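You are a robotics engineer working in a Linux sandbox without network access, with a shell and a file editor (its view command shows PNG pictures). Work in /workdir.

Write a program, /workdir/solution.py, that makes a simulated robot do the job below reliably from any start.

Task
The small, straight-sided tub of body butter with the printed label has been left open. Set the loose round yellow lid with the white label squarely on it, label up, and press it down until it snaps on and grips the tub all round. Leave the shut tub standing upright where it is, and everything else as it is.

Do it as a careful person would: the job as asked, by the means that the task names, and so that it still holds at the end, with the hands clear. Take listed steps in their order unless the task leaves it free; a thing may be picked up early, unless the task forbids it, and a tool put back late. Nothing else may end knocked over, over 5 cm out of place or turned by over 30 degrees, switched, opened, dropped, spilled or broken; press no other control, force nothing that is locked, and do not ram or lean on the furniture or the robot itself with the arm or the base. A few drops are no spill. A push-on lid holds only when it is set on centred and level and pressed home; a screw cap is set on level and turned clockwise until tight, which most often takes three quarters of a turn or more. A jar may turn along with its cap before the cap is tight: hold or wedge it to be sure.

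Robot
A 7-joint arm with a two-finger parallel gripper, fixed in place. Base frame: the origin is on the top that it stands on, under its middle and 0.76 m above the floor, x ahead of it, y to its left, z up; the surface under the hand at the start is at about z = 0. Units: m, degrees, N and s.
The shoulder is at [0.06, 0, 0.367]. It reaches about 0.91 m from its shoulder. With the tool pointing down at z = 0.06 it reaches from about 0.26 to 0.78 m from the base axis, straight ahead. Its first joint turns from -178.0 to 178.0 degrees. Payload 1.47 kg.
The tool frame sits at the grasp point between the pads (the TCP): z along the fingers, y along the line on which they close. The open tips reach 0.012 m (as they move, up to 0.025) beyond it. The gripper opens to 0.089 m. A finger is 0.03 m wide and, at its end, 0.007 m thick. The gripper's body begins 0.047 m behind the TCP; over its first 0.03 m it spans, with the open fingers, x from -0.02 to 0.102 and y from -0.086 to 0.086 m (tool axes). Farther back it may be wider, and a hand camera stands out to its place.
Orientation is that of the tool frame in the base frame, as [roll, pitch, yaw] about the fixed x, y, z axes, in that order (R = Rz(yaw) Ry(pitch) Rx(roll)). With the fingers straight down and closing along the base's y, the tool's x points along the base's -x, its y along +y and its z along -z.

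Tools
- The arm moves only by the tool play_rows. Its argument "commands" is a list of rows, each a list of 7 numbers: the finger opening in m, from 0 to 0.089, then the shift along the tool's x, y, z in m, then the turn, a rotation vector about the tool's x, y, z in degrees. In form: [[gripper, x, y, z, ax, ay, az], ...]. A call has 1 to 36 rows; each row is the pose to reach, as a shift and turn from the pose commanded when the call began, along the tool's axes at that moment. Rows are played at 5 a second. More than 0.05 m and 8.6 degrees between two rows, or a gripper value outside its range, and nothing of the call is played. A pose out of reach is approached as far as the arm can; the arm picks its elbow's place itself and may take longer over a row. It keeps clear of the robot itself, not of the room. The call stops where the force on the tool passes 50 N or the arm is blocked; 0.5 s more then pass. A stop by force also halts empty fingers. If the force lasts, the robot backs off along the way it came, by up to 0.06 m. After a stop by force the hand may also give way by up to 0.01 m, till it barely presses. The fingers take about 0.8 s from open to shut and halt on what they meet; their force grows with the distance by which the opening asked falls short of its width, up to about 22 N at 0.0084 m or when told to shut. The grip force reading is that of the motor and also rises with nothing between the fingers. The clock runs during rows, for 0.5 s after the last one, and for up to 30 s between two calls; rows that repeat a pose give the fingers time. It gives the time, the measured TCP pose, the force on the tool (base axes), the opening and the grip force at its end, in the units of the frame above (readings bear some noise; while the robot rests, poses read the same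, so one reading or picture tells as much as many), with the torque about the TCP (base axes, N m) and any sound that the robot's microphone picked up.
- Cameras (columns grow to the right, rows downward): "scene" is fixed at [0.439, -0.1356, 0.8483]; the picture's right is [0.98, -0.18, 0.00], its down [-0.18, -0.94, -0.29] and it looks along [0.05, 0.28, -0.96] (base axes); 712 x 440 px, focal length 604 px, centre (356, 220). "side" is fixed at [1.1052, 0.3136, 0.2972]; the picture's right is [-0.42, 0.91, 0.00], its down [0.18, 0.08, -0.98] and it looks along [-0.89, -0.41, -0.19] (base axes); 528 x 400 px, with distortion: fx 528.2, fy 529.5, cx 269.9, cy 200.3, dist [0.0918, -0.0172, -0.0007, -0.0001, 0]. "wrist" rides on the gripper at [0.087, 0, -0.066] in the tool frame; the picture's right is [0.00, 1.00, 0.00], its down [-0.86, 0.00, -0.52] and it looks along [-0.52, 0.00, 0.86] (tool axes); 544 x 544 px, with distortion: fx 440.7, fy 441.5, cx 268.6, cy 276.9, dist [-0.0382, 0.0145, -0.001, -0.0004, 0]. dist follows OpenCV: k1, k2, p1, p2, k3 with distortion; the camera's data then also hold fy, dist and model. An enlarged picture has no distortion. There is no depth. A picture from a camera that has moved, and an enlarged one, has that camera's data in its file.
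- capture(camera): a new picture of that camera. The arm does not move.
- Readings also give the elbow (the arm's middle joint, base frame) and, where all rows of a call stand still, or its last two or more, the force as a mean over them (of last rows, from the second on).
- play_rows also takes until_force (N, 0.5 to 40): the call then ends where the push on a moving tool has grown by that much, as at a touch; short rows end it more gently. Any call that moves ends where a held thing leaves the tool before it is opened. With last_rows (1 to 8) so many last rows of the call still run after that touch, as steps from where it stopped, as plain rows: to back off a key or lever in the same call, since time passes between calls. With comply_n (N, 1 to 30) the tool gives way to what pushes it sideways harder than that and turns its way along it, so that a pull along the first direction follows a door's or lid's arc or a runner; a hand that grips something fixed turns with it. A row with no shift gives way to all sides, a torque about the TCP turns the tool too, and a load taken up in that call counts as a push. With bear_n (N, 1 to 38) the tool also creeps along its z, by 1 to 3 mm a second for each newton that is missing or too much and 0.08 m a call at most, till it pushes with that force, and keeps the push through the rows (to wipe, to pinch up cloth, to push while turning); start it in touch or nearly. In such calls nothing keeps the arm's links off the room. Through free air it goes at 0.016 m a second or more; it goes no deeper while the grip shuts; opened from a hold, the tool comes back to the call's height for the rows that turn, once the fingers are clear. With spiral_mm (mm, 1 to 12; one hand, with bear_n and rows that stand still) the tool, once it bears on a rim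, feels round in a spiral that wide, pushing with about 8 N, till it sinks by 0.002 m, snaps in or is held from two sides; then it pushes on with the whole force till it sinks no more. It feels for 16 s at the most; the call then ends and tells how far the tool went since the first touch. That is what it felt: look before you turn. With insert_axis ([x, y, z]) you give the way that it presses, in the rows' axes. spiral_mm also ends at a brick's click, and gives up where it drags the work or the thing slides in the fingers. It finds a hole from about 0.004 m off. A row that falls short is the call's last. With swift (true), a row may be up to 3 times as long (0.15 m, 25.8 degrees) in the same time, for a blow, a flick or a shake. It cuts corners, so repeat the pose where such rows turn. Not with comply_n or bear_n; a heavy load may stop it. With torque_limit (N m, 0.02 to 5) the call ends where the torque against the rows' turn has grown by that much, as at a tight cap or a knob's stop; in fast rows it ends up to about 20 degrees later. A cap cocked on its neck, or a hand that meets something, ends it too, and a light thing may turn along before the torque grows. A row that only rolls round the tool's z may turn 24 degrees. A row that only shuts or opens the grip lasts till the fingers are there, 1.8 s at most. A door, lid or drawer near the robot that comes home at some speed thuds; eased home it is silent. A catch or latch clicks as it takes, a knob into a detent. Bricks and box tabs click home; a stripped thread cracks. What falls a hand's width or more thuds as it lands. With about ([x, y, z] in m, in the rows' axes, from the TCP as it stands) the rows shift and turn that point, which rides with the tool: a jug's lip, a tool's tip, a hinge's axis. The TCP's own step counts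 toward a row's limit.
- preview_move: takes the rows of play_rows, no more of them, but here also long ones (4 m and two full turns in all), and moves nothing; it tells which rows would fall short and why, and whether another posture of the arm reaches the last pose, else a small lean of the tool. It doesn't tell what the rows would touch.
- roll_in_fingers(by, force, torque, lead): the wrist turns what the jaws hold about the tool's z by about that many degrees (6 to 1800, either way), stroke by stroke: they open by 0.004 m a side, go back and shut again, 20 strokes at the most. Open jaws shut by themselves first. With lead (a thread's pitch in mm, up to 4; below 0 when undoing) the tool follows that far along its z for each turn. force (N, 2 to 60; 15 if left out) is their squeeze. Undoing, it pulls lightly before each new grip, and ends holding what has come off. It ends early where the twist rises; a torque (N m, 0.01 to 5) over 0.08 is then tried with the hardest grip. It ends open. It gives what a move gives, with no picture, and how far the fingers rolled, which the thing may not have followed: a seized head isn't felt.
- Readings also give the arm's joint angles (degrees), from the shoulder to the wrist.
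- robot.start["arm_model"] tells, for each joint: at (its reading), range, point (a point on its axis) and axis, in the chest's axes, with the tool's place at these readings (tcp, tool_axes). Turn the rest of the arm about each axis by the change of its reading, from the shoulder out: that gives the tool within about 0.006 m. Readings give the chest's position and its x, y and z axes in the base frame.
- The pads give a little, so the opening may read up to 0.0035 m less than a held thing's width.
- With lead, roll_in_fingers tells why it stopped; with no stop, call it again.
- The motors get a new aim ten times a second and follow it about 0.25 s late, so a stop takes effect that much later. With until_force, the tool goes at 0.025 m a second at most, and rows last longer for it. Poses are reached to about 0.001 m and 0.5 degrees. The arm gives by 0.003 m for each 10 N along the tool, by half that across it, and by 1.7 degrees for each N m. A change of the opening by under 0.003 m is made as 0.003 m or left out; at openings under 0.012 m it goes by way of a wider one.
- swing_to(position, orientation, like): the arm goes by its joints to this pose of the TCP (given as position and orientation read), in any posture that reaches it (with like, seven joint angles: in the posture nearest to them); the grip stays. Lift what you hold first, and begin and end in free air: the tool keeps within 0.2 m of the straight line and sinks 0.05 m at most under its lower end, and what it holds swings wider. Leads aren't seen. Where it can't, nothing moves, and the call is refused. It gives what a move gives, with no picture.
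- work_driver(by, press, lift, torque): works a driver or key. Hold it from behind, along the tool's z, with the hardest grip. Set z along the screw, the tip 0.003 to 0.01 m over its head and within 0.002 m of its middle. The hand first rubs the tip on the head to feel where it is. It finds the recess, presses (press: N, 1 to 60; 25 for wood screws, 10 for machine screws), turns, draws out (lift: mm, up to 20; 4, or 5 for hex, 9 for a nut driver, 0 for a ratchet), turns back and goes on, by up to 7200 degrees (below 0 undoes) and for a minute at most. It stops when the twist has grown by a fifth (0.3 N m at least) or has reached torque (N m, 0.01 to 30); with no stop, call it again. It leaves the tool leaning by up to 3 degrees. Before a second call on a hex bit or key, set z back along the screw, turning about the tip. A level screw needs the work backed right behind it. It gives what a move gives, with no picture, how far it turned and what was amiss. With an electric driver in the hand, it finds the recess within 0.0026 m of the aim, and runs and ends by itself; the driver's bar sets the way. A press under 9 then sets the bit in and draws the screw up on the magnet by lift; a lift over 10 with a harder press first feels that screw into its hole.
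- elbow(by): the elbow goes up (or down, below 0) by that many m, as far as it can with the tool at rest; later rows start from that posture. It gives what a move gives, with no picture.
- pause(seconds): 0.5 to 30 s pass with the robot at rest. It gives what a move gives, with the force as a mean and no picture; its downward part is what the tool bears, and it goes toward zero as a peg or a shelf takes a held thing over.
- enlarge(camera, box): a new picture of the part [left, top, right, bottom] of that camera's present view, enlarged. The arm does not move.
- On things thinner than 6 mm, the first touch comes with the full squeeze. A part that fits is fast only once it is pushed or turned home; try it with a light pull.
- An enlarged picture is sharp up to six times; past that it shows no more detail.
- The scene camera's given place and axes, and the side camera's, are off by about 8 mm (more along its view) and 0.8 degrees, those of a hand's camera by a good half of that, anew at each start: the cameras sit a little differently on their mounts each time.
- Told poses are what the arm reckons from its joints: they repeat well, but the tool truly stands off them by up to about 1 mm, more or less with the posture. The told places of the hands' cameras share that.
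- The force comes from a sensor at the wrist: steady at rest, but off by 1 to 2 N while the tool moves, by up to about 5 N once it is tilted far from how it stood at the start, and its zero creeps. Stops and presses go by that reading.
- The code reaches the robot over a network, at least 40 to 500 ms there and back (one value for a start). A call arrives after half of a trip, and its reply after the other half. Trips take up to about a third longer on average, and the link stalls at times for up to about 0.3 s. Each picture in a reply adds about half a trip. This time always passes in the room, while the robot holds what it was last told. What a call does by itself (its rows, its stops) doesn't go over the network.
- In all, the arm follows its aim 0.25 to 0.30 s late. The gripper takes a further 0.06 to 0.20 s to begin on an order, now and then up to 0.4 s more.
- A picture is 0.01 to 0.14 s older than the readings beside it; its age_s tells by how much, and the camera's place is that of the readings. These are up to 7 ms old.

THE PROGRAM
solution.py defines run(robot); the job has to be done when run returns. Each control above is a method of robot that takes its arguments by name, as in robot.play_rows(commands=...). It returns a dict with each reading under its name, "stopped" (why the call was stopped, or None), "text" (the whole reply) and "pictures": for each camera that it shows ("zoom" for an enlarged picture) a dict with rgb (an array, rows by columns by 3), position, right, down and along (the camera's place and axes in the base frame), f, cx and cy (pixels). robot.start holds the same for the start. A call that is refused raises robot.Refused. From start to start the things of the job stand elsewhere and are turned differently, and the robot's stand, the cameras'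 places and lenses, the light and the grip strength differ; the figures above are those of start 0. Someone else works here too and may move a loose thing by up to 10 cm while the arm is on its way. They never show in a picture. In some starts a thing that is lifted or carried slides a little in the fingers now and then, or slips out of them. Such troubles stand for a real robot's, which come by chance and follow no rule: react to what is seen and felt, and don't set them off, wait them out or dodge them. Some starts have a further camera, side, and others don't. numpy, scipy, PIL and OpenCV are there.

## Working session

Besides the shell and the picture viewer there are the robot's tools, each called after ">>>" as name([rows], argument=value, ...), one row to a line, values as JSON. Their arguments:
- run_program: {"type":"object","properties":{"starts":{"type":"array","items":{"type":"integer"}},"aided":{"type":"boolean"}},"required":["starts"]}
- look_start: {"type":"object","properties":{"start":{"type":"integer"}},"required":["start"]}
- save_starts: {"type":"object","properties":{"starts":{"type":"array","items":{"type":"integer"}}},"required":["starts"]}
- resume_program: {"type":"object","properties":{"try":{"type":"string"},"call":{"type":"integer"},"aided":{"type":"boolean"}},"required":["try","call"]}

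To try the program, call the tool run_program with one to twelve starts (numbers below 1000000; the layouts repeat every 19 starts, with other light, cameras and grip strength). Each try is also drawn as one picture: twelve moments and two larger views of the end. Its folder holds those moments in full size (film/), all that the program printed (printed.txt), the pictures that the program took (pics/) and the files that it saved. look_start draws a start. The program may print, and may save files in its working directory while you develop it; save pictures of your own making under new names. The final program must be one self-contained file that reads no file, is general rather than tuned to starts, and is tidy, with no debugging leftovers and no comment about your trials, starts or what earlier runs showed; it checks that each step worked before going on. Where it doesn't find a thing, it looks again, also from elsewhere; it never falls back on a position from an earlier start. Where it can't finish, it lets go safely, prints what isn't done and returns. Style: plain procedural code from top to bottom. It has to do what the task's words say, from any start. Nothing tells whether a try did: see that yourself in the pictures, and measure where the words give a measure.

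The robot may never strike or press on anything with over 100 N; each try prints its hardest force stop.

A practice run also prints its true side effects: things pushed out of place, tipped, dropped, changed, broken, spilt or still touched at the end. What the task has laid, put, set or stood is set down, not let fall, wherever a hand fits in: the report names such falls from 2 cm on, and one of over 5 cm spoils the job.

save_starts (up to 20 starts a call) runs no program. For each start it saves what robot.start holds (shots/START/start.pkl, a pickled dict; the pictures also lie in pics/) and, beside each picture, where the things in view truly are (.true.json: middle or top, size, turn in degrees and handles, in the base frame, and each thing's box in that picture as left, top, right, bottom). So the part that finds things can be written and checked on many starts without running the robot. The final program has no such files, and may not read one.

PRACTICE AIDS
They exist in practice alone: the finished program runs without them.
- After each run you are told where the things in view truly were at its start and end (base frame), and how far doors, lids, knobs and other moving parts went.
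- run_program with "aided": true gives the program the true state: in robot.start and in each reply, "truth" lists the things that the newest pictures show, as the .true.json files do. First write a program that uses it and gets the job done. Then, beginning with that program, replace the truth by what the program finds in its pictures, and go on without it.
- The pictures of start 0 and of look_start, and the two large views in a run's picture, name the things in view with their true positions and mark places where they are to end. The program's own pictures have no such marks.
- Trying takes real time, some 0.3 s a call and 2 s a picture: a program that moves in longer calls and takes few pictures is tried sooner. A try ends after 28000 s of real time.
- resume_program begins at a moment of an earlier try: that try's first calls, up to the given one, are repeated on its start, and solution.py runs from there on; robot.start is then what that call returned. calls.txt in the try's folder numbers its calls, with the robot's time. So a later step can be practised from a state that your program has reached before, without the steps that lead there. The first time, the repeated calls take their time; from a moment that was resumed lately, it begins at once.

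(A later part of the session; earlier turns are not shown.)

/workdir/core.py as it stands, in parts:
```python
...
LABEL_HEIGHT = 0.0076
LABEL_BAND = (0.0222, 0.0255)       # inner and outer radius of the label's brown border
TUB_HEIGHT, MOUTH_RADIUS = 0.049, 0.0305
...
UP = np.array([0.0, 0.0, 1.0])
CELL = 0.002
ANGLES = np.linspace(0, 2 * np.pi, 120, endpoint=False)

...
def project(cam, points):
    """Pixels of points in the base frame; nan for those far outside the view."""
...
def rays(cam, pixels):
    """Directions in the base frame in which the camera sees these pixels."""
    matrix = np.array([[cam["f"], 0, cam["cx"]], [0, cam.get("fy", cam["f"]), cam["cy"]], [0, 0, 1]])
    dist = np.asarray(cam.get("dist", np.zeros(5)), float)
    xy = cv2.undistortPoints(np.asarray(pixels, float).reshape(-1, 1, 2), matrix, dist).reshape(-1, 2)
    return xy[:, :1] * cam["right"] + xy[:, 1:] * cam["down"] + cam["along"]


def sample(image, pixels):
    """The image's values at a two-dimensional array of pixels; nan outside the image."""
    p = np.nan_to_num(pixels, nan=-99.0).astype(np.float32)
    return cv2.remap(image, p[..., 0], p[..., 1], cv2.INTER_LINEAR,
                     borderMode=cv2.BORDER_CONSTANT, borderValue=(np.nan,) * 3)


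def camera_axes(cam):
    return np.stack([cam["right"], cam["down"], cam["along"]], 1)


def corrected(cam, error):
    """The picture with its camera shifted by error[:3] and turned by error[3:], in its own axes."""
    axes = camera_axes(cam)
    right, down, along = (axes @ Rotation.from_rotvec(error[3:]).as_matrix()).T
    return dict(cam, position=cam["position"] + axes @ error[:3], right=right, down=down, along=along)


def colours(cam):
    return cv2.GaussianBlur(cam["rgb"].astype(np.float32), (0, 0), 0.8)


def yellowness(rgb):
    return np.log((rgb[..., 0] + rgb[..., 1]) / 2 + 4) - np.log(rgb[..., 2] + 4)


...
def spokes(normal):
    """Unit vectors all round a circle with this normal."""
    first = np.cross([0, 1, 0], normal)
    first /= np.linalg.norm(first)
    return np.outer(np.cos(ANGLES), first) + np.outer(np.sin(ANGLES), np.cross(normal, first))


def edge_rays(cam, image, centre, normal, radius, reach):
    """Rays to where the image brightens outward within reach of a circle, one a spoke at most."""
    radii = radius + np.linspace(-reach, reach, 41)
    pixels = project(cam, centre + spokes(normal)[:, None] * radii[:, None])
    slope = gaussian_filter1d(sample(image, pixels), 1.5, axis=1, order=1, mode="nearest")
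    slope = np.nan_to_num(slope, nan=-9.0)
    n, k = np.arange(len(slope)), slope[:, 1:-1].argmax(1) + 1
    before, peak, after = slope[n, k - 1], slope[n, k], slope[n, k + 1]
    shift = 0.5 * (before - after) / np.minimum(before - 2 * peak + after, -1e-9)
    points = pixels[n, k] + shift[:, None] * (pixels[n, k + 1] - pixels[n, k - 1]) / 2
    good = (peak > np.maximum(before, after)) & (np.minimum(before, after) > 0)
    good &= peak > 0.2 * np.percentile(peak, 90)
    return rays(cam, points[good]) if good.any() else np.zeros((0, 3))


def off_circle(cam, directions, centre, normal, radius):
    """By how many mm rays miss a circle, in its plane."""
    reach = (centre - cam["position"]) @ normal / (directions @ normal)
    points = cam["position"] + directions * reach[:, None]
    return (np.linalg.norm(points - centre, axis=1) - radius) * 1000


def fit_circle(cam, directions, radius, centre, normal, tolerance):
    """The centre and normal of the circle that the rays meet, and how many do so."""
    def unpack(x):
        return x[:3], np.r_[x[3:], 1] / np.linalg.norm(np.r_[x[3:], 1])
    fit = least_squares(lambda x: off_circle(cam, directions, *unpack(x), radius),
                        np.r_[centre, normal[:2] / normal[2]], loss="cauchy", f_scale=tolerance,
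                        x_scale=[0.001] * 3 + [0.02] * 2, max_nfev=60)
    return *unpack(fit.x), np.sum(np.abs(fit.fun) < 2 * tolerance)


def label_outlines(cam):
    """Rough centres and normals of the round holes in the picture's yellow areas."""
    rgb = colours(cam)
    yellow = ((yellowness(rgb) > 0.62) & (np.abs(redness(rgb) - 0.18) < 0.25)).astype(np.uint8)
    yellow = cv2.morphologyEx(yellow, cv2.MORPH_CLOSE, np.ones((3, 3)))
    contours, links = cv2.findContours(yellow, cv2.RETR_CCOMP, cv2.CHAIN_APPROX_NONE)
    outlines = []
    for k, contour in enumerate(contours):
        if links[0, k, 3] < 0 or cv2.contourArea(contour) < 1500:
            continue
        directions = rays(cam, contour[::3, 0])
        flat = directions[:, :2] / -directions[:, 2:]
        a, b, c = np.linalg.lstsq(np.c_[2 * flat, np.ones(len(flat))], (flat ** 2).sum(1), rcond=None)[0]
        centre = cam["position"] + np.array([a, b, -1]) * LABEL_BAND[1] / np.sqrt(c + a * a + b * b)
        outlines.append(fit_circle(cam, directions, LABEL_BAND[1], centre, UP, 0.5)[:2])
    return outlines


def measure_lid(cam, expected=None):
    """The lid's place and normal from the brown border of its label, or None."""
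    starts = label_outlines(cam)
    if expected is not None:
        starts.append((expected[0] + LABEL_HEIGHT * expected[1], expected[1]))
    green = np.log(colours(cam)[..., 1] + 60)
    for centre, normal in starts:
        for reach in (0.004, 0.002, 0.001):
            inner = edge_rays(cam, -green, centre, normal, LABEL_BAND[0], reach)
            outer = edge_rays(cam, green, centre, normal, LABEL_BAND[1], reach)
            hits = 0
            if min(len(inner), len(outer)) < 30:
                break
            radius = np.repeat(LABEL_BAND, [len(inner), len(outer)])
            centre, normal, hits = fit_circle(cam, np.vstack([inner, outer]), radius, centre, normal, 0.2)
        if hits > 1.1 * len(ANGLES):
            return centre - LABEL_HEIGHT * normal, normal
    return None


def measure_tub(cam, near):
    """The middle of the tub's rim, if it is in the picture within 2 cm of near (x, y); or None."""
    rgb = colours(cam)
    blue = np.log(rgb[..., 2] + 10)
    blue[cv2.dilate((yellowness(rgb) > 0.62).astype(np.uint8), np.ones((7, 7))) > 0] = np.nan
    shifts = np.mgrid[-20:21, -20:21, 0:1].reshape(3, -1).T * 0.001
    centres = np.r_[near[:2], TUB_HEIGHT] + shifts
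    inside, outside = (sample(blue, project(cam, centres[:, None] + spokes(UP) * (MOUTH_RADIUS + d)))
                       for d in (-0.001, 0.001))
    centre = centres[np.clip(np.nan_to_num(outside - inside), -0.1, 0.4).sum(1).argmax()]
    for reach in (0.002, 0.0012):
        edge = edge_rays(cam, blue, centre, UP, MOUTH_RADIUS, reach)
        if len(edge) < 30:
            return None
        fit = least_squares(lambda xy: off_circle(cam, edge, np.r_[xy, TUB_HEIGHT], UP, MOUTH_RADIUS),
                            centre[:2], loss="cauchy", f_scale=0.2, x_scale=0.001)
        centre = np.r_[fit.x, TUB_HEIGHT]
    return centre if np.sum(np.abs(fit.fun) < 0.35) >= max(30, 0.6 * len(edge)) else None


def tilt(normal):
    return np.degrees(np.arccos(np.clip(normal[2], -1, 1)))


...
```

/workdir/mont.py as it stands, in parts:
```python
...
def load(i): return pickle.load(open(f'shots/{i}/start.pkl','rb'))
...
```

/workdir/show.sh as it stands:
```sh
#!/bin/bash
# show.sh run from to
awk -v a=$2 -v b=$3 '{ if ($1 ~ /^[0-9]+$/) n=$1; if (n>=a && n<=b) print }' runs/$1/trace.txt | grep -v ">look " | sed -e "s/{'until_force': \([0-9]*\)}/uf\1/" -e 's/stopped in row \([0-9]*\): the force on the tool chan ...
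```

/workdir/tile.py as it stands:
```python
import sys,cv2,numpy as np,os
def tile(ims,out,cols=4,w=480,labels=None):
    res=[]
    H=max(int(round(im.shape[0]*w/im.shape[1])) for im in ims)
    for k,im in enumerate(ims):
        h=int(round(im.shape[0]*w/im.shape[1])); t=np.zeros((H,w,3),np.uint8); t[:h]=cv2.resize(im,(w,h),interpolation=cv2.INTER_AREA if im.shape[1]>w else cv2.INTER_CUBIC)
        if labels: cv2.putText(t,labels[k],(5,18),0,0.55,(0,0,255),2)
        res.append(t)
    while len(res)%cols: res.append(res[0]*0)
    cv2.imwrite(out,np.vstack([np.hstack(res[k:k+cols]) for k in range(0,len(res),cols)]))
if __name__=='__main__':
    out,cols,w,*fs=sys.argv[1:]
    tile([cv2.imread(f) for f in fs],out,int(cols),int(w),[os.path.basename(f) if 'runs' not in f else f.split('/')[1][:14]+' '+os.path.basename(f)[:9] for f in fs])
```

```bash
cd /workdir && ./show.sh 013_start16 1 23 150; echo; ./show.sh 013_start14 1 22 150 | grep "="; echo; ./show.sh 013_start12 24 66 170; python3 - <<'E'
import pickle
L=pickle.load(open('runs/013_start12/log.pkl','rb'))
for n,who,o,r in L:
    if r.get('heard')=='thud': print(r['text'])
E
```

```text
  1 calibrate>find_lid>t>go  4.2 [0.4444,0.1739,0.2282] [179.9,-0.2,88.9] [0.0,0.2,-0.1] 0.0888   b[0.674,0.148,0.025]/0 l[0.6,-0.03,0.005]/0 
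  2 calibrate>find_lid>t>go  7.7 [0.5844,-0.0195,0.1703] [179.9,0.2,-1.7] [0.1,-0.1,0.1] 0.0888   b[0.674,0.148,0.025]/0 l[0.6,-0.03,0.005]/0 
       = lid [600.41 -33.46   4.03] tilt [-0.19  0.23]
  4 calibrate>t>go  10.3 [0.6003,-0.0338,0.1301] [-180.0,0.0,41.5] [0.0,0.0,0.3] 0.0888   b[0.674,0.148,0.025]/0 l[0.6,-0.03,0.005]/0 
       = lid [601.58 -31.6    4.19] tilt [ 0.01 -0.23]
  6 calibrate>t>go  14.1 [0.6003,-0.0329,0.1297] [-179.8,-0.1,-48.0] [0.1,-0.2,0.5] 0.0888   b[0.674,0.148,0.025]/0 l[0.6,-0.03,0.005]/0 
       = lid [598.33 -32.78   3.94] tilt [-0.11  0.23]
  8 calibrate>t>go  16.7 [0.601,-0.0339,0.1505] [179.9,0.2,-3.1] [0.1,0.0,-0.1] 0.0888   b[0.674,0.148,0.025]/0 l[0.6,-0.03,0.005]/0 
       = lid [596.32 -32.55   5.12] tilt [41.17 -2.44]
 10 calibrate>t>go  18.7 [0.6,-0.0334,0.0845] [179.9,0.1,-3.2] [0.5,0.0,0.4] 0.0888   b[0.674,0.148,0.025]/0 l[0.6,-0.03,0.005]/0 
       = lid [600.01 -32.92   4.04] tilt [-0.11  0.04]
 12 find_lid>t>rise_to>go  20.5 [0.6001,-0.033,0.1052] [179.9,0.1,-3.1] [0.1,-0.4,-0.4] 0.0888   b[0.674,0.148,0.025]/0 l[0.6,-0.03,0.005]/0 
 13 calibrate>find_lid>t>go  22.2 [0.6003,-0.0338,0.1707] [-180.0,-0.2,-3.2] [-0.1,0.2,0.2] 0.0888   b[0.674,0.148,0.025]/0 l[0.6,-0.03,0.005]/0 
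       = lid [600.26 -33.07   3.92] tilt [ 0.17 -0.07]
 15 calibrate>t>go  24.8 [0.6003,-0.0336,0.1292] [-179.9,0.0,41.6] [0.0,0.2,0.3] 0.0888   b[0.674,0.148,0.025]/0 l[0.6,-0.03,0.005]/0 
       = lid [601.58 -31.49   4.22] tilt [-0.08 -0.15]
 17 calibrate>t>go  28.6 [0.5999,-0.0324,0.1302] [-179.7,-0.2,-47.9] [0.2,0.0,0.0] 0.0888   b[0.674,0.148,0.025]/0 l[0.6,-0.03,0.005]/0 
       = lid [598.33 -33.04   4.31] tilt [-0.23  0.42]
 19 calibrate>t>go  31.2 [0.601,-0.0332,0.15] [179.8,0.1,-3.6] [0.2,-0.1,-0.2] 0.0888   b[0.674,0.148,0.025]/0 l[0.6,-0.03,0.005]/0 
       = lid [600.28 -32.88   4.09] tilt [-0.19  0.1 ]
 21 calibrate>t>go  33.2 [0.5994,-0.0327,0.0852] [179.8,0.1,-3.1] [0.2,-0.2,0.1] 0.0888   b[0.674,0.148,0.025]/0 l[0.6,-0.03,0.005]/0 
       = lid [600.18 -32.67   4.12] tilt [-0.05 -0.02]
       = calibrate [-2.  -1.9  4.1 -3.6 -1.1  0.4]
 23 find_tub>t>rise_to>go  35.0 [0.5994,-0.0331,0.1045] [-179.8,0.2,-2.6] [0.1,-0.1,0.0] 0.0888   b[0.674,0.148,0.025]/0 l[0.6,-0.03,0.005]/0 

       = lid [548.75  16.98  -6.05] tilt [-0.15 -0.86]
       = lid [550.87  17.18  -5.17] tilt [-0.15  0.26]
       = lid [546.82  18.48  -5.46] tilt [ 0.32 -0.13]
       = lid [549.12  17.48  -4.1 ] tilt [-0.89 -1.34]
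       = lid [548.64  17.01  -5.19] tilt [ 0.03 -0.01]
       = lid [548.68  16.95  -5.73] tilt [-0.38  0.34]
       = lid [551.09  17.45  -5.17] tilt [-0.38 -0.43]
       = lid [547.06  18.41  -5.48] tilt [0.44 0.32]
       = lid [548.41  17.33  -5.76] tilt [ 0.26 -0.1 ]
       = lid [548.81  17.14  -4.8 ] tilt [-0.38  0.07]
       = calibrate [-2.4  1.5 -5.  -2.2 -1.8 -0.7]

 24 pick_lid>rise_to>go  51.2 [0.6012,0.0198,0.1047] [-179.9,-0.1,-13.3] [-0.1,0.2,-0.2] 0.071   b[0.638,0.329,0.025]/0 l[0.601,0.02,0.09]/0 
 25 set_lid_on>find_tub>t>go  53.5 [0.5994,0.183,0.1047] [-179.9,0.1,9.6] [-0.1,0.0,0.1] 0.0602 thud stopped in row 6: the held thing left the tool; the commanded pose is
       = spot_tub []
       = tub None
 27 set_lid_on>find_tub>t>go  56.8 [0.5982,0.3082,0.1698] [-179.9,0.2,27.3] [-0.2,0.0,-0.1] 0.0602   b[0.638,0.329,0.025]/0 l[0.598,0.122,0.005]/0 
       = spot_tub [array([0.642,0.33 ])]
       = tub [638.76 328.78  49.  ]
       = lid None
 30 set_grip  60.5 [0.5983,0.308,0.1698] [-179.9,0.2,27.3] [-0.2,-0.3,-0.1] 0.089   b[0.638,0.329,0.025]/0 l[0.598,0.122,0.005]/0 
 31 find_lid>t>go  64.0 [0.6006,0.0199,0.17] [-180.0,-0.4,1.8] [-0.2,0.2,0.0] 0.089   b[0.638,0.329,0.025]/0 l[0.598,0.122,0.005]/0 
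       = lid [ 5.9812e+02  1.2209e+02 -5.2000e-01] tilt [ 0.36 -0.01]
       = grasp_yaws [ 12.  -3.  27. -18.]
 34 pick_lid>straddle_lid>t>go  68.0 [0.5979,0.1223,0.0901] [179.9,0.3,11.7] [-0.1,0.1,0.0] 0.089   b[0.638,0.329,0.025]/0 l[0.598,0.122,0.005]/0 
       = lid [5.9904e+02 1.2177e+02 1.5000e-01] tilt [-0.15  0.13]
 36 pick_lid>straddle_lid>go uf4 73.0 [0.5991,0.1214,0.0343] [-179.9,-0.1,11.7] [-0.2,-0.1,0.1] 0.089   b[0.638,0.329,0.025]/0 l[0.598,0.122,0.005]/0 
 37 pick_lid>straddle_lid>go uf4 76.5 [0.5992,0.1217,0.0191] [-179.9,0.0,11.2] [-0.1,0.0,0.3] 0.089   b[0.638,0.329,0.025]/0 l[0.598,0.122,0.005]/0 
       = lid [ 5.9908e+02  1.2194e+02 -1.4000e-01] tilt [-0.    0.11]
 39 pick_lid>set_grip  79.2 [0.5993,0.1216,0.0194] [-179.9,0.0,11.2] [-0.4,-0.4,1.0] 0.072   b[0.638,0.329,0.025]/0 l[0.598,0.121,0.005]/0 
 40 pick_lid>rise_to>go  81.9 [0.5989,0.1225,0.1048] [-179.8,0.0,11.2] [-0.1,-0.1,-0.2] 0.0717   b[0.638,0.329,0.025]/0 l[0.598,0.122,0.09]/0 
 41 set_lid_on>find_tub>t>go  84.1 [0.5986,0.265,0.1041] [179.9,0.0,23.4] [0.0,0.1,0.1] 0.0602  stopped in row 6: the held thing left the tool; the commanded pose is  b[0
       = spot_tub [array([0.634,0.324])]
       = tub [638.64 328.98  49.  ]
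       = lid None
 44 set_grip  87.7 [0.5986,0.2649,0.1041] [179.9,-0.1,23.4] [0.0,0.1,0.2] 0.089   b[0.638,0.329,0.025]/0 l[0.595,0.158,0.005]/0 
 45 find_lid>t>go  90.4 [0.5984,0.1224,0.1697] [179.8,0.2,11.6] [-0.1,0.2,-0.2] 0.089   b[0.638,0.329,0.025]/0 l[0.595,0.158,0.005]/0 
       = lid [ 5.9609e+02  1.5787e+02 -1.0000e-02] tilt [-0.16 -0.24]
       = grasp_yaws [15. 30. -0. 45.]
 48 pick_lid>straddle_lid>t>go  94.0 [0.5961,0.1582,0.0904] [-179.7,-0.2,14.7] [0.0,-0.1,0.1] 0.089   b[0.638,0.329,0.025]/0 l[0.595,0.158,0.005]/0 
       = lid [5.9634e+02 1.5792e+02 1.4000e-01] tilt [-0.04  0.05]
 50 pick_lid>straddle_lid>go uf4 99.1 [0.5964,0.1574,0.0341] [179.9,0.0,15.1] [-0.1,0.1,0.2] 0.089   b[0.638,0.329,0.025]/0 l[0.595,0.158,0.005]/0 
 51 pick_lid>straddle_lid>go uf4 102.5 [0.5962,0.1583,0.0191] [179.9,0.1,14.6] [-0.2,-0.2,0.2] 0.089   b[0.638,0.329,0.025]/0 l[0.595,0.158,0.005]/0 
       = lid [ 5.9643e+02  1.5792e+02 -1.4000e-01] tilt [-0.04  0.09]
 53 pick_lid>set_grip  105.2 [0.5963,0.1583,0.0196] [179.9,0.0,14.6] [-0.3,0.1,1.8] 0.0707   b[0.638,0.329,0.025]/0 l[0.595,0.158,0.005]/0 
 54 pick_lid>rise_to>go  107.9 [0.5962,0.158,0.1047] [179.9,0.1,14.6] [0.1,0.3,0.0] 0.0707   b[0.638,0.329,0.025]/0 l[0.595,0.158,0.09]/0 
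 55 set_lid_on>find_tub>t>go  110.5 [0.5988,0.3086,0.1047] [-179.8,0.0,27.3] [-0.1,0.1,0.2] 0.0707   b[0.638,0.329,0.025]/0 l[0.598,0.308,0.09]/0 
       = spot_tub [array([0.636,0.33 ])]
       = tub [639.15 328.64  49.  ]
       = lid [598.87 308.14  84.73] tilt [ 0.14 -0.12]
 58 set_lid_on>go  114.2 [0.6388,0.3289,0.1042] [179.8,0.0,27.3] [-0.2,0.2,0.3] 0.0707   b[0.638,0.329,0.025]/0 l[0.638,0.329,0.089]/0 
       = lid [638.96 328.7   84.31] tilt [-0.1  0.2]
       = tub [639.2  328.94  49.  ]
 60 set_lid_on>go uf3 117.8 [0.6435,0.3315,0.0773] [179.9,6.1,27.3] [0.0,0.1,0.1] 0.0707   b[0.638,0.329,0.025]/0 l[0.641,0.331,0.062]/6 
 61 set_lid_on>go uf3 122.1 [0.643,0.3312,0.0693] [-179.6,6.3,27.3] [-0.2,0.2,0.1] 0.0707   b[0.638,0.329,0.025]/0 l[0.641,0.33,0.054]/6 
 62 set_lid_on>go uf3 125.2 [0.6394,0.329,0.0689] [179.9,6.1,27.3] [0.6,0.7,0.1] 0.0707   b[0.638,0.329,0.025]/0 l[0.637,0.328,0.054]/6 
 63 set_lid_on>go uf3 129.4 [0.6366,0.3281,0.0654] [179.9,0.3,27.3] [0.0,0.1,0.1] 0.0707   b[0.636,0.328,0.025]/0 l[0.636,0.328,0.05]/0 
       = lid [636.67 327.93  45.33] tilt [0.29 0.17]
 65 set_lid_on>set_grip  131.9 [0.6366,0.3281,0.0652] [179.9,0.3,27.3] [-0.1,0.2,0.1] 0.089   b[0.636,0.328,0.025]/0 l[0.636,0.328,0.049]/0 
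 66 find_lid>t>rise_to>go  134.0 [0.6362,0.3279,0.1042] [180.0,0.3,27.3] [-0.2,0.1,0.2] 0.089   b[0.636,0.328,0.025]/0 l[0.636,0.328,0.049]/0 
time: 53.5
position: [0.5994, 0.183, 0.1047]
orientation: [-179.9, 0.1, 9.6]
force: [-0.1, 0.0, 0.1]
ft_torque: [-0.01, -0.02, 0.0]
opening: 0.0602
grasp_force: 0.1
joint angles: [1.8, 38.9, 18.7, 103.5, -17.9, 40.6, 20.7]
elbow: [0.282, 0.0242, 0.5639]
joints allow a turn about the tool's z of: [200.0, -220.0]
chest position: [-0.0, -0.0002, 0.367]
chest axes: [[1.0, 0.0001, 0.0], [-0.0001, 1.0, 0.0], [0.0, 0.0, 1.0]]
heard: thud
stopped in row 6: the held thing left the tool; the commanded pose is now the measured one
```

```bash
cd /workdir && cat > t5.py <<'E'
import core,pickle,sys,numpy as np,cv2
from tile import tile
def draw(cam,lid):
    im=cv2.resize(cam['rgb'][...,::-1].copy(),None,fx=3,fy=3,interpolation=cv2.INTER_CUBIC)
    c=lid[0]+core.LABEL_HEIGHT*lid[1]
    for r in core.LABEL_BAND:
        for p in core.project(cam,c+core.spokes(lid[1])*r)[::3]: cv2.circle(im,tuple(int(v) for v in (p+0.5)*3),1,(255,0,0),-1)
    p=(core.project(cam,c)*3).astype(int); h=300
    return im[max(p[1]-h,0):p[1]+h,max(p[0]-h,0):p[0]+h]
ims=[]
for run,k in (('013_start16',8),('013_start14',8),('013_start14',2)):
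    L=pickle.load(open(f'runs/{run}/log.pkl','rb'))
    cam=L[k][3]['pictures']['wrist']
    print([(np.round(c,4),np.round(n,2)) for c,n in core.label_outlines(cam)])
    lid=core.measure_lid(cam); print(lid)
    ims.append(draw(cam,lid))
tile(ims,'pics/t.png',3,600)
E
python3 t5.py
```

```text
[(array([ 0.5935, -0.0323, -0.0044]), array([0.02, 0.  , 1.  ]))]
(array([ 0.59632078, -0.03255305,  0.00512218]), array([ 0.71859298, -0.04259882,  0.69412496]))
[(array([ 0.5463,  0.0169, -0.0036]), array([-0.05, -0.02,  1.  ]))]
(array([ 0.54912102,  0.01747776, -0.00410137]), array([-0.01561066, -0.02334966,  0.99960547]))
[(array([ 0.5465,  0.017 , -0.005 ]), array([-0.05,  0.  ,  1.  ]))]
(array([ 0.54875329,  0.01698112, -0.0060517 ]), array([-0.00264788, -0.01501223,  0.9998838 ]))
```

View /workdir/pics/t.png

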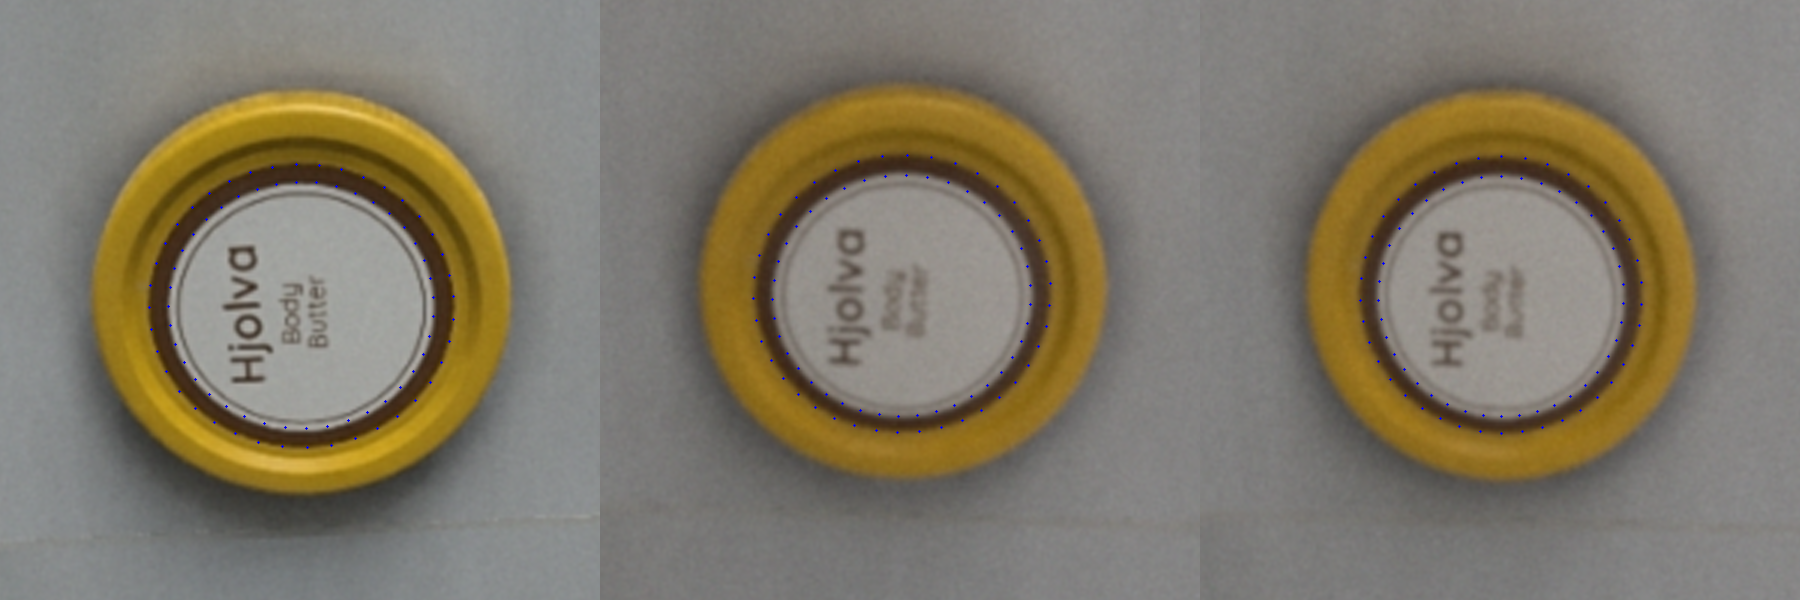

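```bash
cd /workdir && cp core.py core_v2.py && python3 - <<'E'
s=open('core.py').read()
old=s[s.index("def edge_rays("):s.index("def off_circle(")]
new='''def edge_rays(cam, image, centre, normal, radius, reach):
    """Rays to where the image brightens outward within reach of a circle, one a spoke at most."""
    radii = radius + np.arange(-reach - 0.0008, reach + 0.00085, 0.0001)
    pixels = project(cam, centre + spokes(normal)[:, None] * radii[:, None])
    slope = gaussian_filter1d(sample(image, pixels), 2.5, axis=1, order=1, radius=8)
    slope, pixels = np.nan_to_num(slope[:, 8:-8], nan=-9.0), pixels[:, 8:-8]
    n, k = np.arange(len(slope)), slope[:, 1:-1].argmax(1) + 1
    before, peak, after = slope[n, k - 1], slope[n, k], slope[n, k + 1]
    shift = 0.5 * (before - after) / np.minimum(before - 2 * peak + after, -1e-9)
    points = pixels[n, k] + shift[:, None] * (pixels[n, k + 1] - pixels[n, k - 1]) / 2
    good = (peak > np.maximum(before, after)) & (np.minimum(before, after) > 0)
    good &= peak > 0.2 * np.percentile(peak, 90)
    return rays(cam, points[good]) if good.any() else np.zeros((0, 3))


'''
s=s.replace(old,new)
old=s[s.index("def fit_circle("):s.index("def label_outlines(")]
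new='''def fit_circle(cam, directions, radius, centre, normal, tolerance):
    """The centre and normal of the circle that the rays meet, and how many do so.

    A circle looks nearly the same in two mirrored poses; the fit starts from the more level one.
    """
    def unpack(x):
        return x[:3], np.r_[x[3:], 1] / np.linalg.norm(np.r_[x[3:], 1])

    sight = (cam["position"] - centre) / np.linalg.norm(cam["position"] - centre)
    normal = max(normal, 2 * (normal @ sight) * sight - normal, key=lambda n: n[2])
    fit = least_squares(lambda x: off_circle(cam, directions, *unpack(x), radius),
                        np.r_[centre, normal[:2] / normal[2]], loss="cauchy", f_scale=tolerance,
                        x_scale=[0.001] * 3 + [0.02] * 2, max_nfev=60)
    return *unpack(fit.x), np.sum(np.abs(fit.fun) < 2 * tolerance)


'''
s=s.replace(old,new)
s=s.replace("ANGLES = np.linspace(0, 2 * np.pi, 120, endpoint=False)","ANGLES = np.linspace(0, 2 * np.pi, 240, endpoint=False)")
s=s.replace("if min(len(inner), len(outer)) < 30:","if min(len(inner), len(outer)) < 60:")
s=s.replace("if len(edge) < 30:","if len(edge) < 60:").replace("max(30, 0.6 * len(edge))","max(60, 0.6 * len(edge))")
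s=s.replace("for reach in (0.004, 0.002, 0.001):","for reach in (0.003, 0.002, 0.001):")
open('core.py','w').write(s)
E
python3 -c "import scipy; print(scipy.__version__)"
cat > t6.py <<'E'
import importlib,pickle,sys,glob,numpy as np,time
from scipy.optimize import least_squares
from multiprocessing import Pool
core=importlib.import_module(sys.argv[1])
def cal(views):
    def misfit(x):
        terms = [x[:3] / 0.008, x[3:6] / 0.01]
        for cam, (place, normal) in views:
            true = core.corrected(cam, x[:6])
            turn = core.camera_axes(true) @ core.camera_axes(cam).T
            terms.append((true["position"] + turn @ (place - cam["position"]) - [*x[6:], 0]) / 0.0003)
            terms.append((turn @ normal)[:2] / 0.003)
        return np.concatenate(terms)
    f=least_squares(misfit,np.r_[np.zeros(6),views[-1][1][0][:2]],x_scale=0.001)
    return f.x[:6],np.abs(f.fun).max()
def one(d):
    L=pickle.load(open(d+'/log.pkl','rb'))
    cams=[r['pictures']['wrist'] for n,who,o,r in L if who=='calibrate>look'][:4]
    err,worst=cal([(c,core.measure_lid(c)) for c in cams])
    rows=[];tubs=[];tr=None;last=None;t0=time.process_time();cnt=0
    for k,(n,who,o,r) in enumerate(L[:75]):
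        t={x['name']:x for x in r.get('truth',[]) if x['name']=='body butter' or (x['name']=='lid' and x['size'][0]>0.06)}
        if n!='capture' or 'wrist' not in r['pictures'] or 'likely' in who: continue
        cam=core.corrected(r['pictures']['wrist'],err)
        if 'lid' in t and 'find_tub' not in who:
            lid=core.measure_lid(cam,last); cnt+=1
            if lid is None: rows.append((k,who,None)); continue
            last=lid
            if t['lid']['tilt']==0 and t['lid']['centre'][2]==0.005: rows.append((k,who,lid[0][2]*1000,core.tilt(lid[1])))
        if 'body butter' in t and ('find_tub' in who or who=='set_lid_on>look'):
            tub=core.measure_tub(cam,np.array(t['body butter']['centre']))
            tubs.append(None if tub is None else tuple(np.round((tub-t['body butter']['centre'])[:2]*1000,1).tolist()))
    ok=np.array([r[2:] for r in rows if r[2] is not None])
    return '%s worst %.1f zrms %.2f tiltrms %.2f max %.2f none %s tubs %s t %.2f'%(d[5:],worst,np.sqrt((ok[:,0]**2).mean()),np.sqrt((ok[:,1]**2).mean()),ok[:,1].max(),[r[:2] for r in rows if r[2] is None],tubs[:4],(time.process_time()-t0)/cnt)
ds=sorted(sum((glob.glob(f'runs/{a}*') for a in sys.argv[2:]),[]))
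for l in Pool(2).map(one,ds): print(l)
E
python3 t6.py core_v2 013; echo; python3 t6.py core 013 011
```

```text
1.16.1
013_start10 worst 1.4 zrms 0.13 tiltrms 0.18 max 0.32 none [] tubs [(0.6, 0.3), (0.9, 0.0), (0.9, -0.0), (0.9, -0.1)] t 0.03
013_start11 worst 0.9 zrms 0.19 tiltrms 0.14 max 0.23 none [] tubs [(0.7, 0.1), (1.2, 0.2), (1.1, 0.2), (0.5, 0.1)] t 0.03
013_start12 worst 0.9 zrms 0.20 tiltrms 0.23 max 0.42 none [(28, 'set_lid_on>look'), (42, 'set_lid_on>look')] tubs [(0.6, -0.2), None, (0.8, -0.2), (0.6, -0.0)] t 0.03
013_start13 worst 1.5 zrms 0.15 tiltrms 0.22 max 0.46 none [] tubs [(0.8, -0.2), (1.2, 0.1), (1.3, 0.2), (0.9, 0.2)] t 0.03
013_start14 worst 6.5 zrms 0.50 tiltrms 0.65 max 1.04 none [] tubs [(0.1, -0.7), (0.2, -0.6), (0.1, -0.7), (-0.3, 0.3)] t 0.03
013_start15 worst 1.7 zrms 0.25 tiltrms 0.30 max 0.51 none [] tubs [(-0.4, 0.1), (-0.6, 0.4), (-0.6, 0.3), (-0.0, 0.4)] t 0.03
013_start16 worst 202.7 zrms 0.84 tiltrms 12.99 max 37.39 none [(52, 'press_lid>look'), (62, 'press_lid>look'), (72, 'press_lid>look')] tubs [(1.0, -3.8), (-9.5, -5.8), (-9.5, -5.8), (-11.1, -3.7)] t 0.03
013_start9 worst 1.3 zrms 0.14 tiltrms 0.18 max 0.41 none [] tubs [(-0.9, -0.3), (-1.3, 0.0), (-1.2, -0.1), (-0.9, -0.2)] t 0.03

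011_start10 worst 1.4 zrms 0.20 tiltrms 0.15 max 0.27 none [] tubs [(0.8, 0.2), (0.9, -0.1), (1.0, -0.1), (1.0, 0.3)] t 0.06
011_start3 worst 1.1 zrms 0.47 tiltrms 0.18 max 0.33 none [] tubs [(1.3, -1.8), (1.4, -1.5), (1.4, -1.6), (1.5, -1.1)] t 0.04
011_start4 worst 2.0 zrms 0.59 tiltrms 0.13 max 0.20 none [(19, 'find_lid>look')] tubs [(0.5, -0.1), (0.3, -0.1), (0.3, -0.1), (-0.2, 0.1)] t 0.05
011_start5 worst 1.0 zrms 0.14 tiltrms 0.13 max 0.21 none [] tubs [(0.7, -1.6), (0.8, -1.7), (0.7, -1.7), (0.8, -1.5)] t 0.04
011_start6 worst 0.6 zrms 0.49 tiltrms 0.14 max 0.25 none [] tubs [(-0.2, 0.0), (-0.0, 0.2), (0.0, 0.2), (-0.2, 0.4)] t 0.04
011_start7 worst 0.6 zrms 0.15 tiltrms 0.08 max 0.12 none [] tubs [(0.1, 0.7), (-0.1, 0.9), (-0.2, 0.9), (0.2, 1.4)] t 0.04
011_start8 worst 1.7 zrms 0.44 tiltrms 0.13 max 0.26 none [] tubs [(1.3, 0.4), (1.4, 0.4), (1.4, 0.4), (1.2, 0.6)] t 0.04
011_start9 worst 0.8 zrms 0.13 tiltrms 0.07 max 0.15 none [] tubs [(-1.3, -0.2), (-1.1, -0.1), (-1.1, -0.2), (-0.6, -0.3)] t 0.04
013_start10 worst 1.4 zrms 0.20 tiltrms 0.15 max 0.28 none [] tubs [(0.6, 0.3), (0.9, 0.1), (0.9, 0.0), (0.9, 0.1)] t 0.04
013_start11 worst 0.5 zrms 0.11 tiltrms 0.07 max 0.13 none [] tubs [(0.7, 0.1), (1.2, 0.2), (1.1, 0.2), (0.6, 0.0)] t 0.04
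013_start12 worst 0.7 zrms 0.19 tiltrms 0.10 max 0.19 none [(28, 'set_lid_on>look'), (42, 'set_lid_on>look')] tubs [(0.7, -0.2), None, (0.8, -0.2), (0.8, -0.1)] t 0.04
013_start13 worst 1.5 zrms 0.15 tiltrms 0.13 max 0.25 none [] tubs [(0.9, -0.1), (1.2, 0.1), (1.2, 0.1), (0.9, 0.1)] t 0.04
013_start14 worst 1.0 zrms 0.53 tiltrms 0.65 max 2.35 none [] tubs [(0.2, -0.6), (0.4, -0.8), (0.4, -0.9), (-0.1, 0.1)] t 0.04
013_start15 worst 1.2 zrms 0.48 tiltrms 0.14 max 0.19 none [] tubs [(-0.4, 0.1), (-0.5, 0.5), (-0.5, 0.4), (0.1, 0.5)] t 0.04
013_start16 worst 0.6 zrms 0.14 tiltrms 0.11 max 0.23 none [] tubs [(0.2, -1.6), (0.3, -1.4), (0.3, -1.5), (0.2, -0.9)] t 0.03
013_start9 worst 0.8 zrms 0.10 tiltrms 0.08 max 0.14 none [] tubs [(-0.9, -0.2), (-1.2, -0.0), (-1.2, -0.1), (-0.8, -0.1)] t 0.04
```

```bash
cd /workdir && cat > t7.py <<'E'
from core import *
import pickle,sys
def dbg(cam):
    green = np.log(colours(cam)[..., 1] + 60)
    for centre, normal in label_outlines(cam):
        print('start',np.round(centre*1000,1),np.round(normal,3))
        for reach in (0.003, 0.002, 0.001):
            inner = edge_rays(cam, -green, centre, normal, LABEL_BAND[0], reach)
            outer = edge_rays(cam, green, centre, normal, LABEL_BAND[1], reach)
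            radius = np.repeat(LABEL_BAND, [len(inner), len(outer)])
            a=[np.round(np.percentile(off_circle(cam,e,centre,normal,r),[10,50,90]),2) for e,r in zip((inner,outer),LABEL_BAND) if len(e)]
            centre, normal, hits = fit_circle(cam, np.vstack([inner, outer]), radius, centre, normal, 0.2)
            print(reach,len(inner),len(outer),*a,hits,np.round(centre*1000,1),np.round(normal,3))
L=pickle.load(open('runs/011_start4/log.pkl','rb')); dbg(L[19][3]['pictures']['wrist'])
L=pickle.load(open('runs/013_start14/log.pkl','rb'))
for k in (2,13,15): dbg(L[k][3]['pictures']['wrist'])
E
python3 t7.py
```

```text
start [546.8  23.    3.1] [-0.024 -0.001  1.   ]
0.003 240 240 [1.35 1.5  1.74] [0.89 1.06 1.2 ] 254 [550.2  23.3  11.9] [0.004 0.001 1.   ]
0.002 240 240 [0.4  0.5  0.63] [-0.14 -0.08 -0.02] 259 [550.2  23.3  11.9] [0.003 0.001 1.   ]
0.001 240 240 [0.41 0.49 0.63] [-0.14 -0.08 -0.02] 255 [550.2  23.3  11.9] [0.004 0.002 1.   ]
start [546.5  17.   -5. ] [-0.045  0.002  0.999]
0.003 240 240 [0.89 1.27 1.45] [0.46 0.82 0.99] 298 [548.6  17.    1.3] [-0.005  0.001  1.   ]
0.002 240 240 [0.37 0.44 0.56] [-0.17 -0.09 -0.02] 297 [548.6  17.    1.2] [-0.004 -0.     1.   ]
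0.001 240 240 [0.37 0.44 0.56] [-0.17 -0.09 -0.02] 301 [548.6  17.    1.3] [-0.005 -0.001  1.   ]
start [545.8  16.6  -5.5] [-0.038 -0.008  0.999]
0.003 240 240 [0.81 1.34 1.59] [0.39 0.88 1.05] 317 [548.3  17.    1.1] [-0.004  0.001  1.   ]
0.002 240 240 [0.35 0.44 0.59] [-0.16 -0.1  -0.01] 309 [548.3  17.    1.1] [-0.004  0.002  1.   ]
0.001 240 240 [0.35 0.43 0.59] [-0.17 -0.1  -0.01] 306 [548.3  17.    1.1] [-0.004  0.002  1.   ]
start [ 5.503e+02  1.630e+01 -2.000e-01] [-0.025 -0.029  0.999]
0.003 240 240 [0.38 0.79 1.02] [0.05 0.38 0.62] 420 [550.9  17.3   2. ] [-0.004 -0.006  1.   ]
0.002 240 240 [0.21 0.31 0.46] [-0.18 -0.12 -0.05] 416 [550.9  17.3   2. ] [-0.003 -0.005  1.   ]
0.001 240 240 [0.21 0.3  0.46] [-0.17 -0.12 -0.05] 413 [550.9  17.3   2. ] [-0.003 -0.004  1.   ]
```

```bash
cd /workdir && python3 - <<'E'
s=open('core.py').read()
old=s[s.index("def edge_rays("):s.index("def off_circle(")]
new='''def edge_pixels(cam, image, centre, normal, radius, reach):
    """On each spoke of a circle, the pixel within reach where the image brightens outward; or nan."""
    radii = radius + np.arange(-reach - 0.0008, reach + 0.00085, 0.0001)
    pixels = project(cam, centre + spokes(normal)[:, None] * radii[:, None])
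    slope = gaussian_filter1d(sample(image, pixels), 2.5, axis=1, order=1, radius=8)
    slope, pixels = np.nan_to_num(slope[:, 8:-8], nan=-9.0), pixels[:, 8:-8]
    n, k = np.arange(len(slope)), slope[:, 1:-1].argmax(1) + 1
    before, peak, after = slope[n, k - 1], slope[n, k], slope[n, k + 1]
    shift = 0.5 * (before - after) / np.minimum(before - 2 * peak + after, -1e-9)
    points = pixels[n, k] + shift[:, None] * (pixels[n, k + 1] - pixels[n, k - 1]) / 2
    good = (peak > np.maximum(before, after)) & (np.minimum(before, after) > 0)
    good &= peak > 0.2 * np.percentile(peak, 90)
    return np.where(good[:, None], points, np.nan)


'''
s=s.replace(old,new)
old=s[s.index("def measure_lid("):s.index("def tilt(")]
new='''def measure_lid(cam, expected=None):
    """The lid's place and normal from the middle line of its label's brown border, or None."""
    starts = label_outlines(cam)
    if expected is not None:
        starts.append((expected[0] + LABEL_HEIGHT * expected[1], expected[1]))
    green = np.ascontiguousarray(colours(cam)[..., 1])
    for centre, normal in starts:
        for reach in (0.003, 0.002, 0.001):
            line = (edge_pixels(cam, -green, centre, normal, LABEL_BAND[0], reach)
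                    + edge_pixels(cam, green, centre, normal, LABEL_BAND[1], reach)) / 2
            line, hits = line[np.isfinite(line[:, 0])], 0
            if len(line) < len(ANGLES) / 4:
                break
            centre, normal, hits = fit_circle(cam, rays(cam, line), np.mean(LABEL_BAND), centre, normal, 0.2)
        if hits > len(ANGLES) / 2:
            return centre - LABEL_HEIGHT * normal, normal
    return None


def measure_tub(cam, near):
    """The middle of the tub's rim, if it is in the picture within 2 cm of near (x, y); or None."""
    rgb = colours(cam)
    hidden = cv2.dilate((yellowness(rgb) > 0.62).astype(np.uint8), np.ones((7, 7))) > 0
    blue = np.where(hidden, np.nan, rgb[..., 2])
    shifts = np.mgrid[-20:21, -20:21, 0:1].reshape(3, -1).T * 0.001
    centres = np.r_[near[:2], TUB_HEIGHT] + shifts
    inside, outside = (sample(blue, project(cam, centres[:, None] + spokes(UP)[::2] * (MOUTH_RADIUS + d)))
                       for d in (-0.001, 0.001))
    contrast = np.nan_to_num(np.log((outside + 10) / (inside + 10)))
    centre = centres[np.clip(contrast, -0.1, 0.4).sum(1).argmax()]
    for reach in (0.002, 0.0012):
        edge = edge_pixels(cam, blue, centre, UP, MOUTH_RADIUS, reach)
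        edge = edge[np.isfinite(edge[:, 0])]
        if len(edge) < len(ANGLES) / 4:
            return None
        edge = rays(cam, edge)
        fit = least_squares(lambda xy: off_circle(cam, edge, np.r_[xy, TUB_HEIGHT], UP, MOUTH_RADIUS),
                            centre[:2], loss="cauchy", f_scale=0.2, x_scale=0.001)
        centre = np.r_[fit.x, TUB_HEIGHT]
    return centre if np.sum(np.abs(fit.fun) < 0.4) >= max(len(ANGLES) / 4, 0.6 * len(edge)) else None


'''
s=s.replace(old,new)
open('core.py','w').write(s)
E
cat > t8.py <<'E'
import pickle,sys,glob,numpy as np
import core
from core import *
sys.argv=['','core']
exec(open('t6.py').read().split('def one')[0].split('core=importlib')[1].split('\n',1)[1])
for d in sorted(glob.glob('runs/013*')+glob.glob('runs/011_start[3-8]')):
    L=pickle.load(open(d+'/log.pkl','rb'))
    cams=[r['pictures']['wrist'] for n,who,o,r in L if who=='calibrate>look'][:4]
    err,worst=cal([(c,core.measure_lid(c)) for c in cams])
    out=[]
    for k,(n,who,o,r) in enumerate(L[:60]):
        t={x['name']:x for x in r.get('truth',[])}
        if n=='capture' and who in('find_tub>look','set_lid_on>look') and 'body butter' in t:
            cam=corrected(r['pictures']['wrist'],err)
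            tub=measure_tub(cam,np.array(t['body butter']['centre']))
            if tub is None: out.append('None'); continue
            rgb=colours(cam); hidden = cv2.dilate((yellowness(rgb) > 0.62).astype(np.uint8), np.ones((7, 7))) > 0
            blue = np.where(hidden, np.nan, rgb[..., 2])
            e=edge_pixels(cam,blue,tub,UP,MOUTH_RADIUS,0.0012); e=e[np.isfinite(e[:,0])]
            res=off_circle(cam,rays(cam,e),tub,UP,MOUTH_RADIUS)
            out.append('n%d in%d med%.2f'%(len(e),(abs(res)<0.4).sum(),np.median(res)))
    print(d[5:],' | '.join(out[:3]))
E
python3 t6.py core 013 011; python3 t8.py
```

```text
011_start10 worst 1.4 zrms 0.17 tiltrms 0.07 max 0.09 none [] tubs [(0.8, 0.1), (0.9, -0.2), (0.9, -0.2), (1.0, 0.2)] t 0.05
011_start3 worst 0.6 zrms 0.10 tiltrms 0.08 max 0.11 none [] tubs [(1.3, -1.9), (1.4, -1.6), (1.4, -1.7), (1.5, -1.2)] t 0.04
011_start4 worst 0.8 zrms 0.12 tiltrms 0.08 max 0.15 none [] tubs [(0.3, -0.1), (0.1, -0.1), (0.1, -0.1), (-0.1, 0.1)] t 0.04
011_start5 worst 1.0 zrms 0.15 tiltrms 0.10 max 0.18 none [] tubs [(0.8, -1.6), (0.9, -1.7), (0.8, -1.7), (0.9, -1.6)] t 0.04
011_start6 worst 0.7 zrms 0.16 tiltrms 0.08 max 0.11 none [] tubs [(-0.3, -0.0), (-0.1, 0.1), (0.0, 0.1), (-0.0, 0.3)] t 0.04
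011_start7 worst 0.7 zrms 0.16 tiltrms 0.08 max 0.10 none [] tubs [(0.2, 0.8), (-0.1, 1.0), (-0.2, 1.0), (0.2, 1.5)] t 0.04
011_start8 worst 0.9 zrms 0.19 tiltrms 0.11 max 0.22 none [] tubs [(1.2, 0.4), (1.4, 0.4), (1.4, 0.4), (1.3, 0.6)] t 0.04
011_start9 worst 0.9 zrms 0.14 tiltrms 0.07 max 0.13 none [] tubs [(-1.3, -0.0), (-1.1, 0.0), (-1.1, -0.0), (-0.6, -0.1)] t 0.04
013_start10 worst 1.4 zrms 0.11 tiltrms 0.09 max 0.18 none [] tubs [(0.7, 0.2), (1.0, -0.1), (1.0, -0.1), (1.0, -0.1)] t 0.03
013_start11 worst 0.5 zrms 0.15 tiltrms 0.06 max 0.09 none [] tubs [(0.8, 0.1), (1.3, 0.2), (1.2, 0.3), (0.8, -0.0)] t 0.04
013_start12 worst 0.7 zrms 0.17 tiltrms 0.09 max 0.18 none [(28, 'set_lid_on>look'), (42, 'set_lid_on>look')] tubs [(0.7, -0.3), None, (0.9, -0.3), (0.9, -0.3)] t 0.04
013_start13 worst 1.5 zrms 0.13 tiltrms 0.07 max 0.16 none [] tubs [(0.9, -0.3), (1.2, 0.2), (1.2, 0.1), (0.9, 0.1)] t 0.04
013_start14 worst 1.0 zrms 0.16 tiltrms 0.10 max 0.17 none [] tubs [(0.1, -0.8), (0.3, -1.1), (0.3, -1.1), (-0.0, -0.2)] t 0.03
013_start15 worst 0.8 zrms 0.13 tiltrms 0.05 max 0.08 none [] tubs [(-0.3, 0.3), (-0.5, 0.5), (-0.5, 0.4), (0.1, 0.6)] t 0.04
013_start16 worst 0.8 zrms 0.17 tiltrms 0.11 max 0.20 none [] tubs [(0.3, -1.6), (0.4, -1.4), (0.4, -1.4), (0.3, -1.0)] t 0.04
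013_start9 worst 0.7 zrms 0.11 tiltrms 0.09 max 0.14 none [] tubs [(-0.8, -0.1), (-1.2, 0.1), (-1.2, 0.1), (-0.8, 0.0)] t 0.03
011_start3 n158 in154 med0.09 | n159 in152 med0.06 | n95 in92 med0.00
011_start4 n150 in150 med0.09 | n149 in149 med0.07 | n103 in100 med0.07
011_start5 n170 in165 med0.06 | n174 in159 med0.12 | n99 in97 med0.01
011_start6 n201 in193 med0.01 | n172 in168 med0.04 | n94 in90 med0.00
011_start7 n238 in185 med0.24 | n168 in157 med0.11 | n94 in91 med0.00
011_start8 n180 in180 med0.07 | n155 in153 med0.09 | n106 in98 med0.06
013_start10 n234 in231 med0.08 | n202 in195 med0.19 | n99 in91 med0.03
013_start11 n169 in166 med0.16 | n153 in128 med0.12 | n99 in99 med0.04
013_start12 n230 in213 med0.03 | n231 in217 med0.06 | n165 in127 med0.17
013_start13 n158 in137 med-0.04 | n163 in155 med0.12 | n96 in91 med0.02
013_start14 n223 in198 med-0.08 | n171 in166 med0.07 | n91 in87 med-0.00
013_start15 n213 in201 med-0.02 | n186 in175 med0.07 | n93 in86 med0.01
013_start16 n153 in153 med0.16 | n149 in116 med0.12 | n99 in98 med0.02
013_start9 n236 in227 med0.08 | n206 in144 med0.09 | n95 in92 med0.03
```

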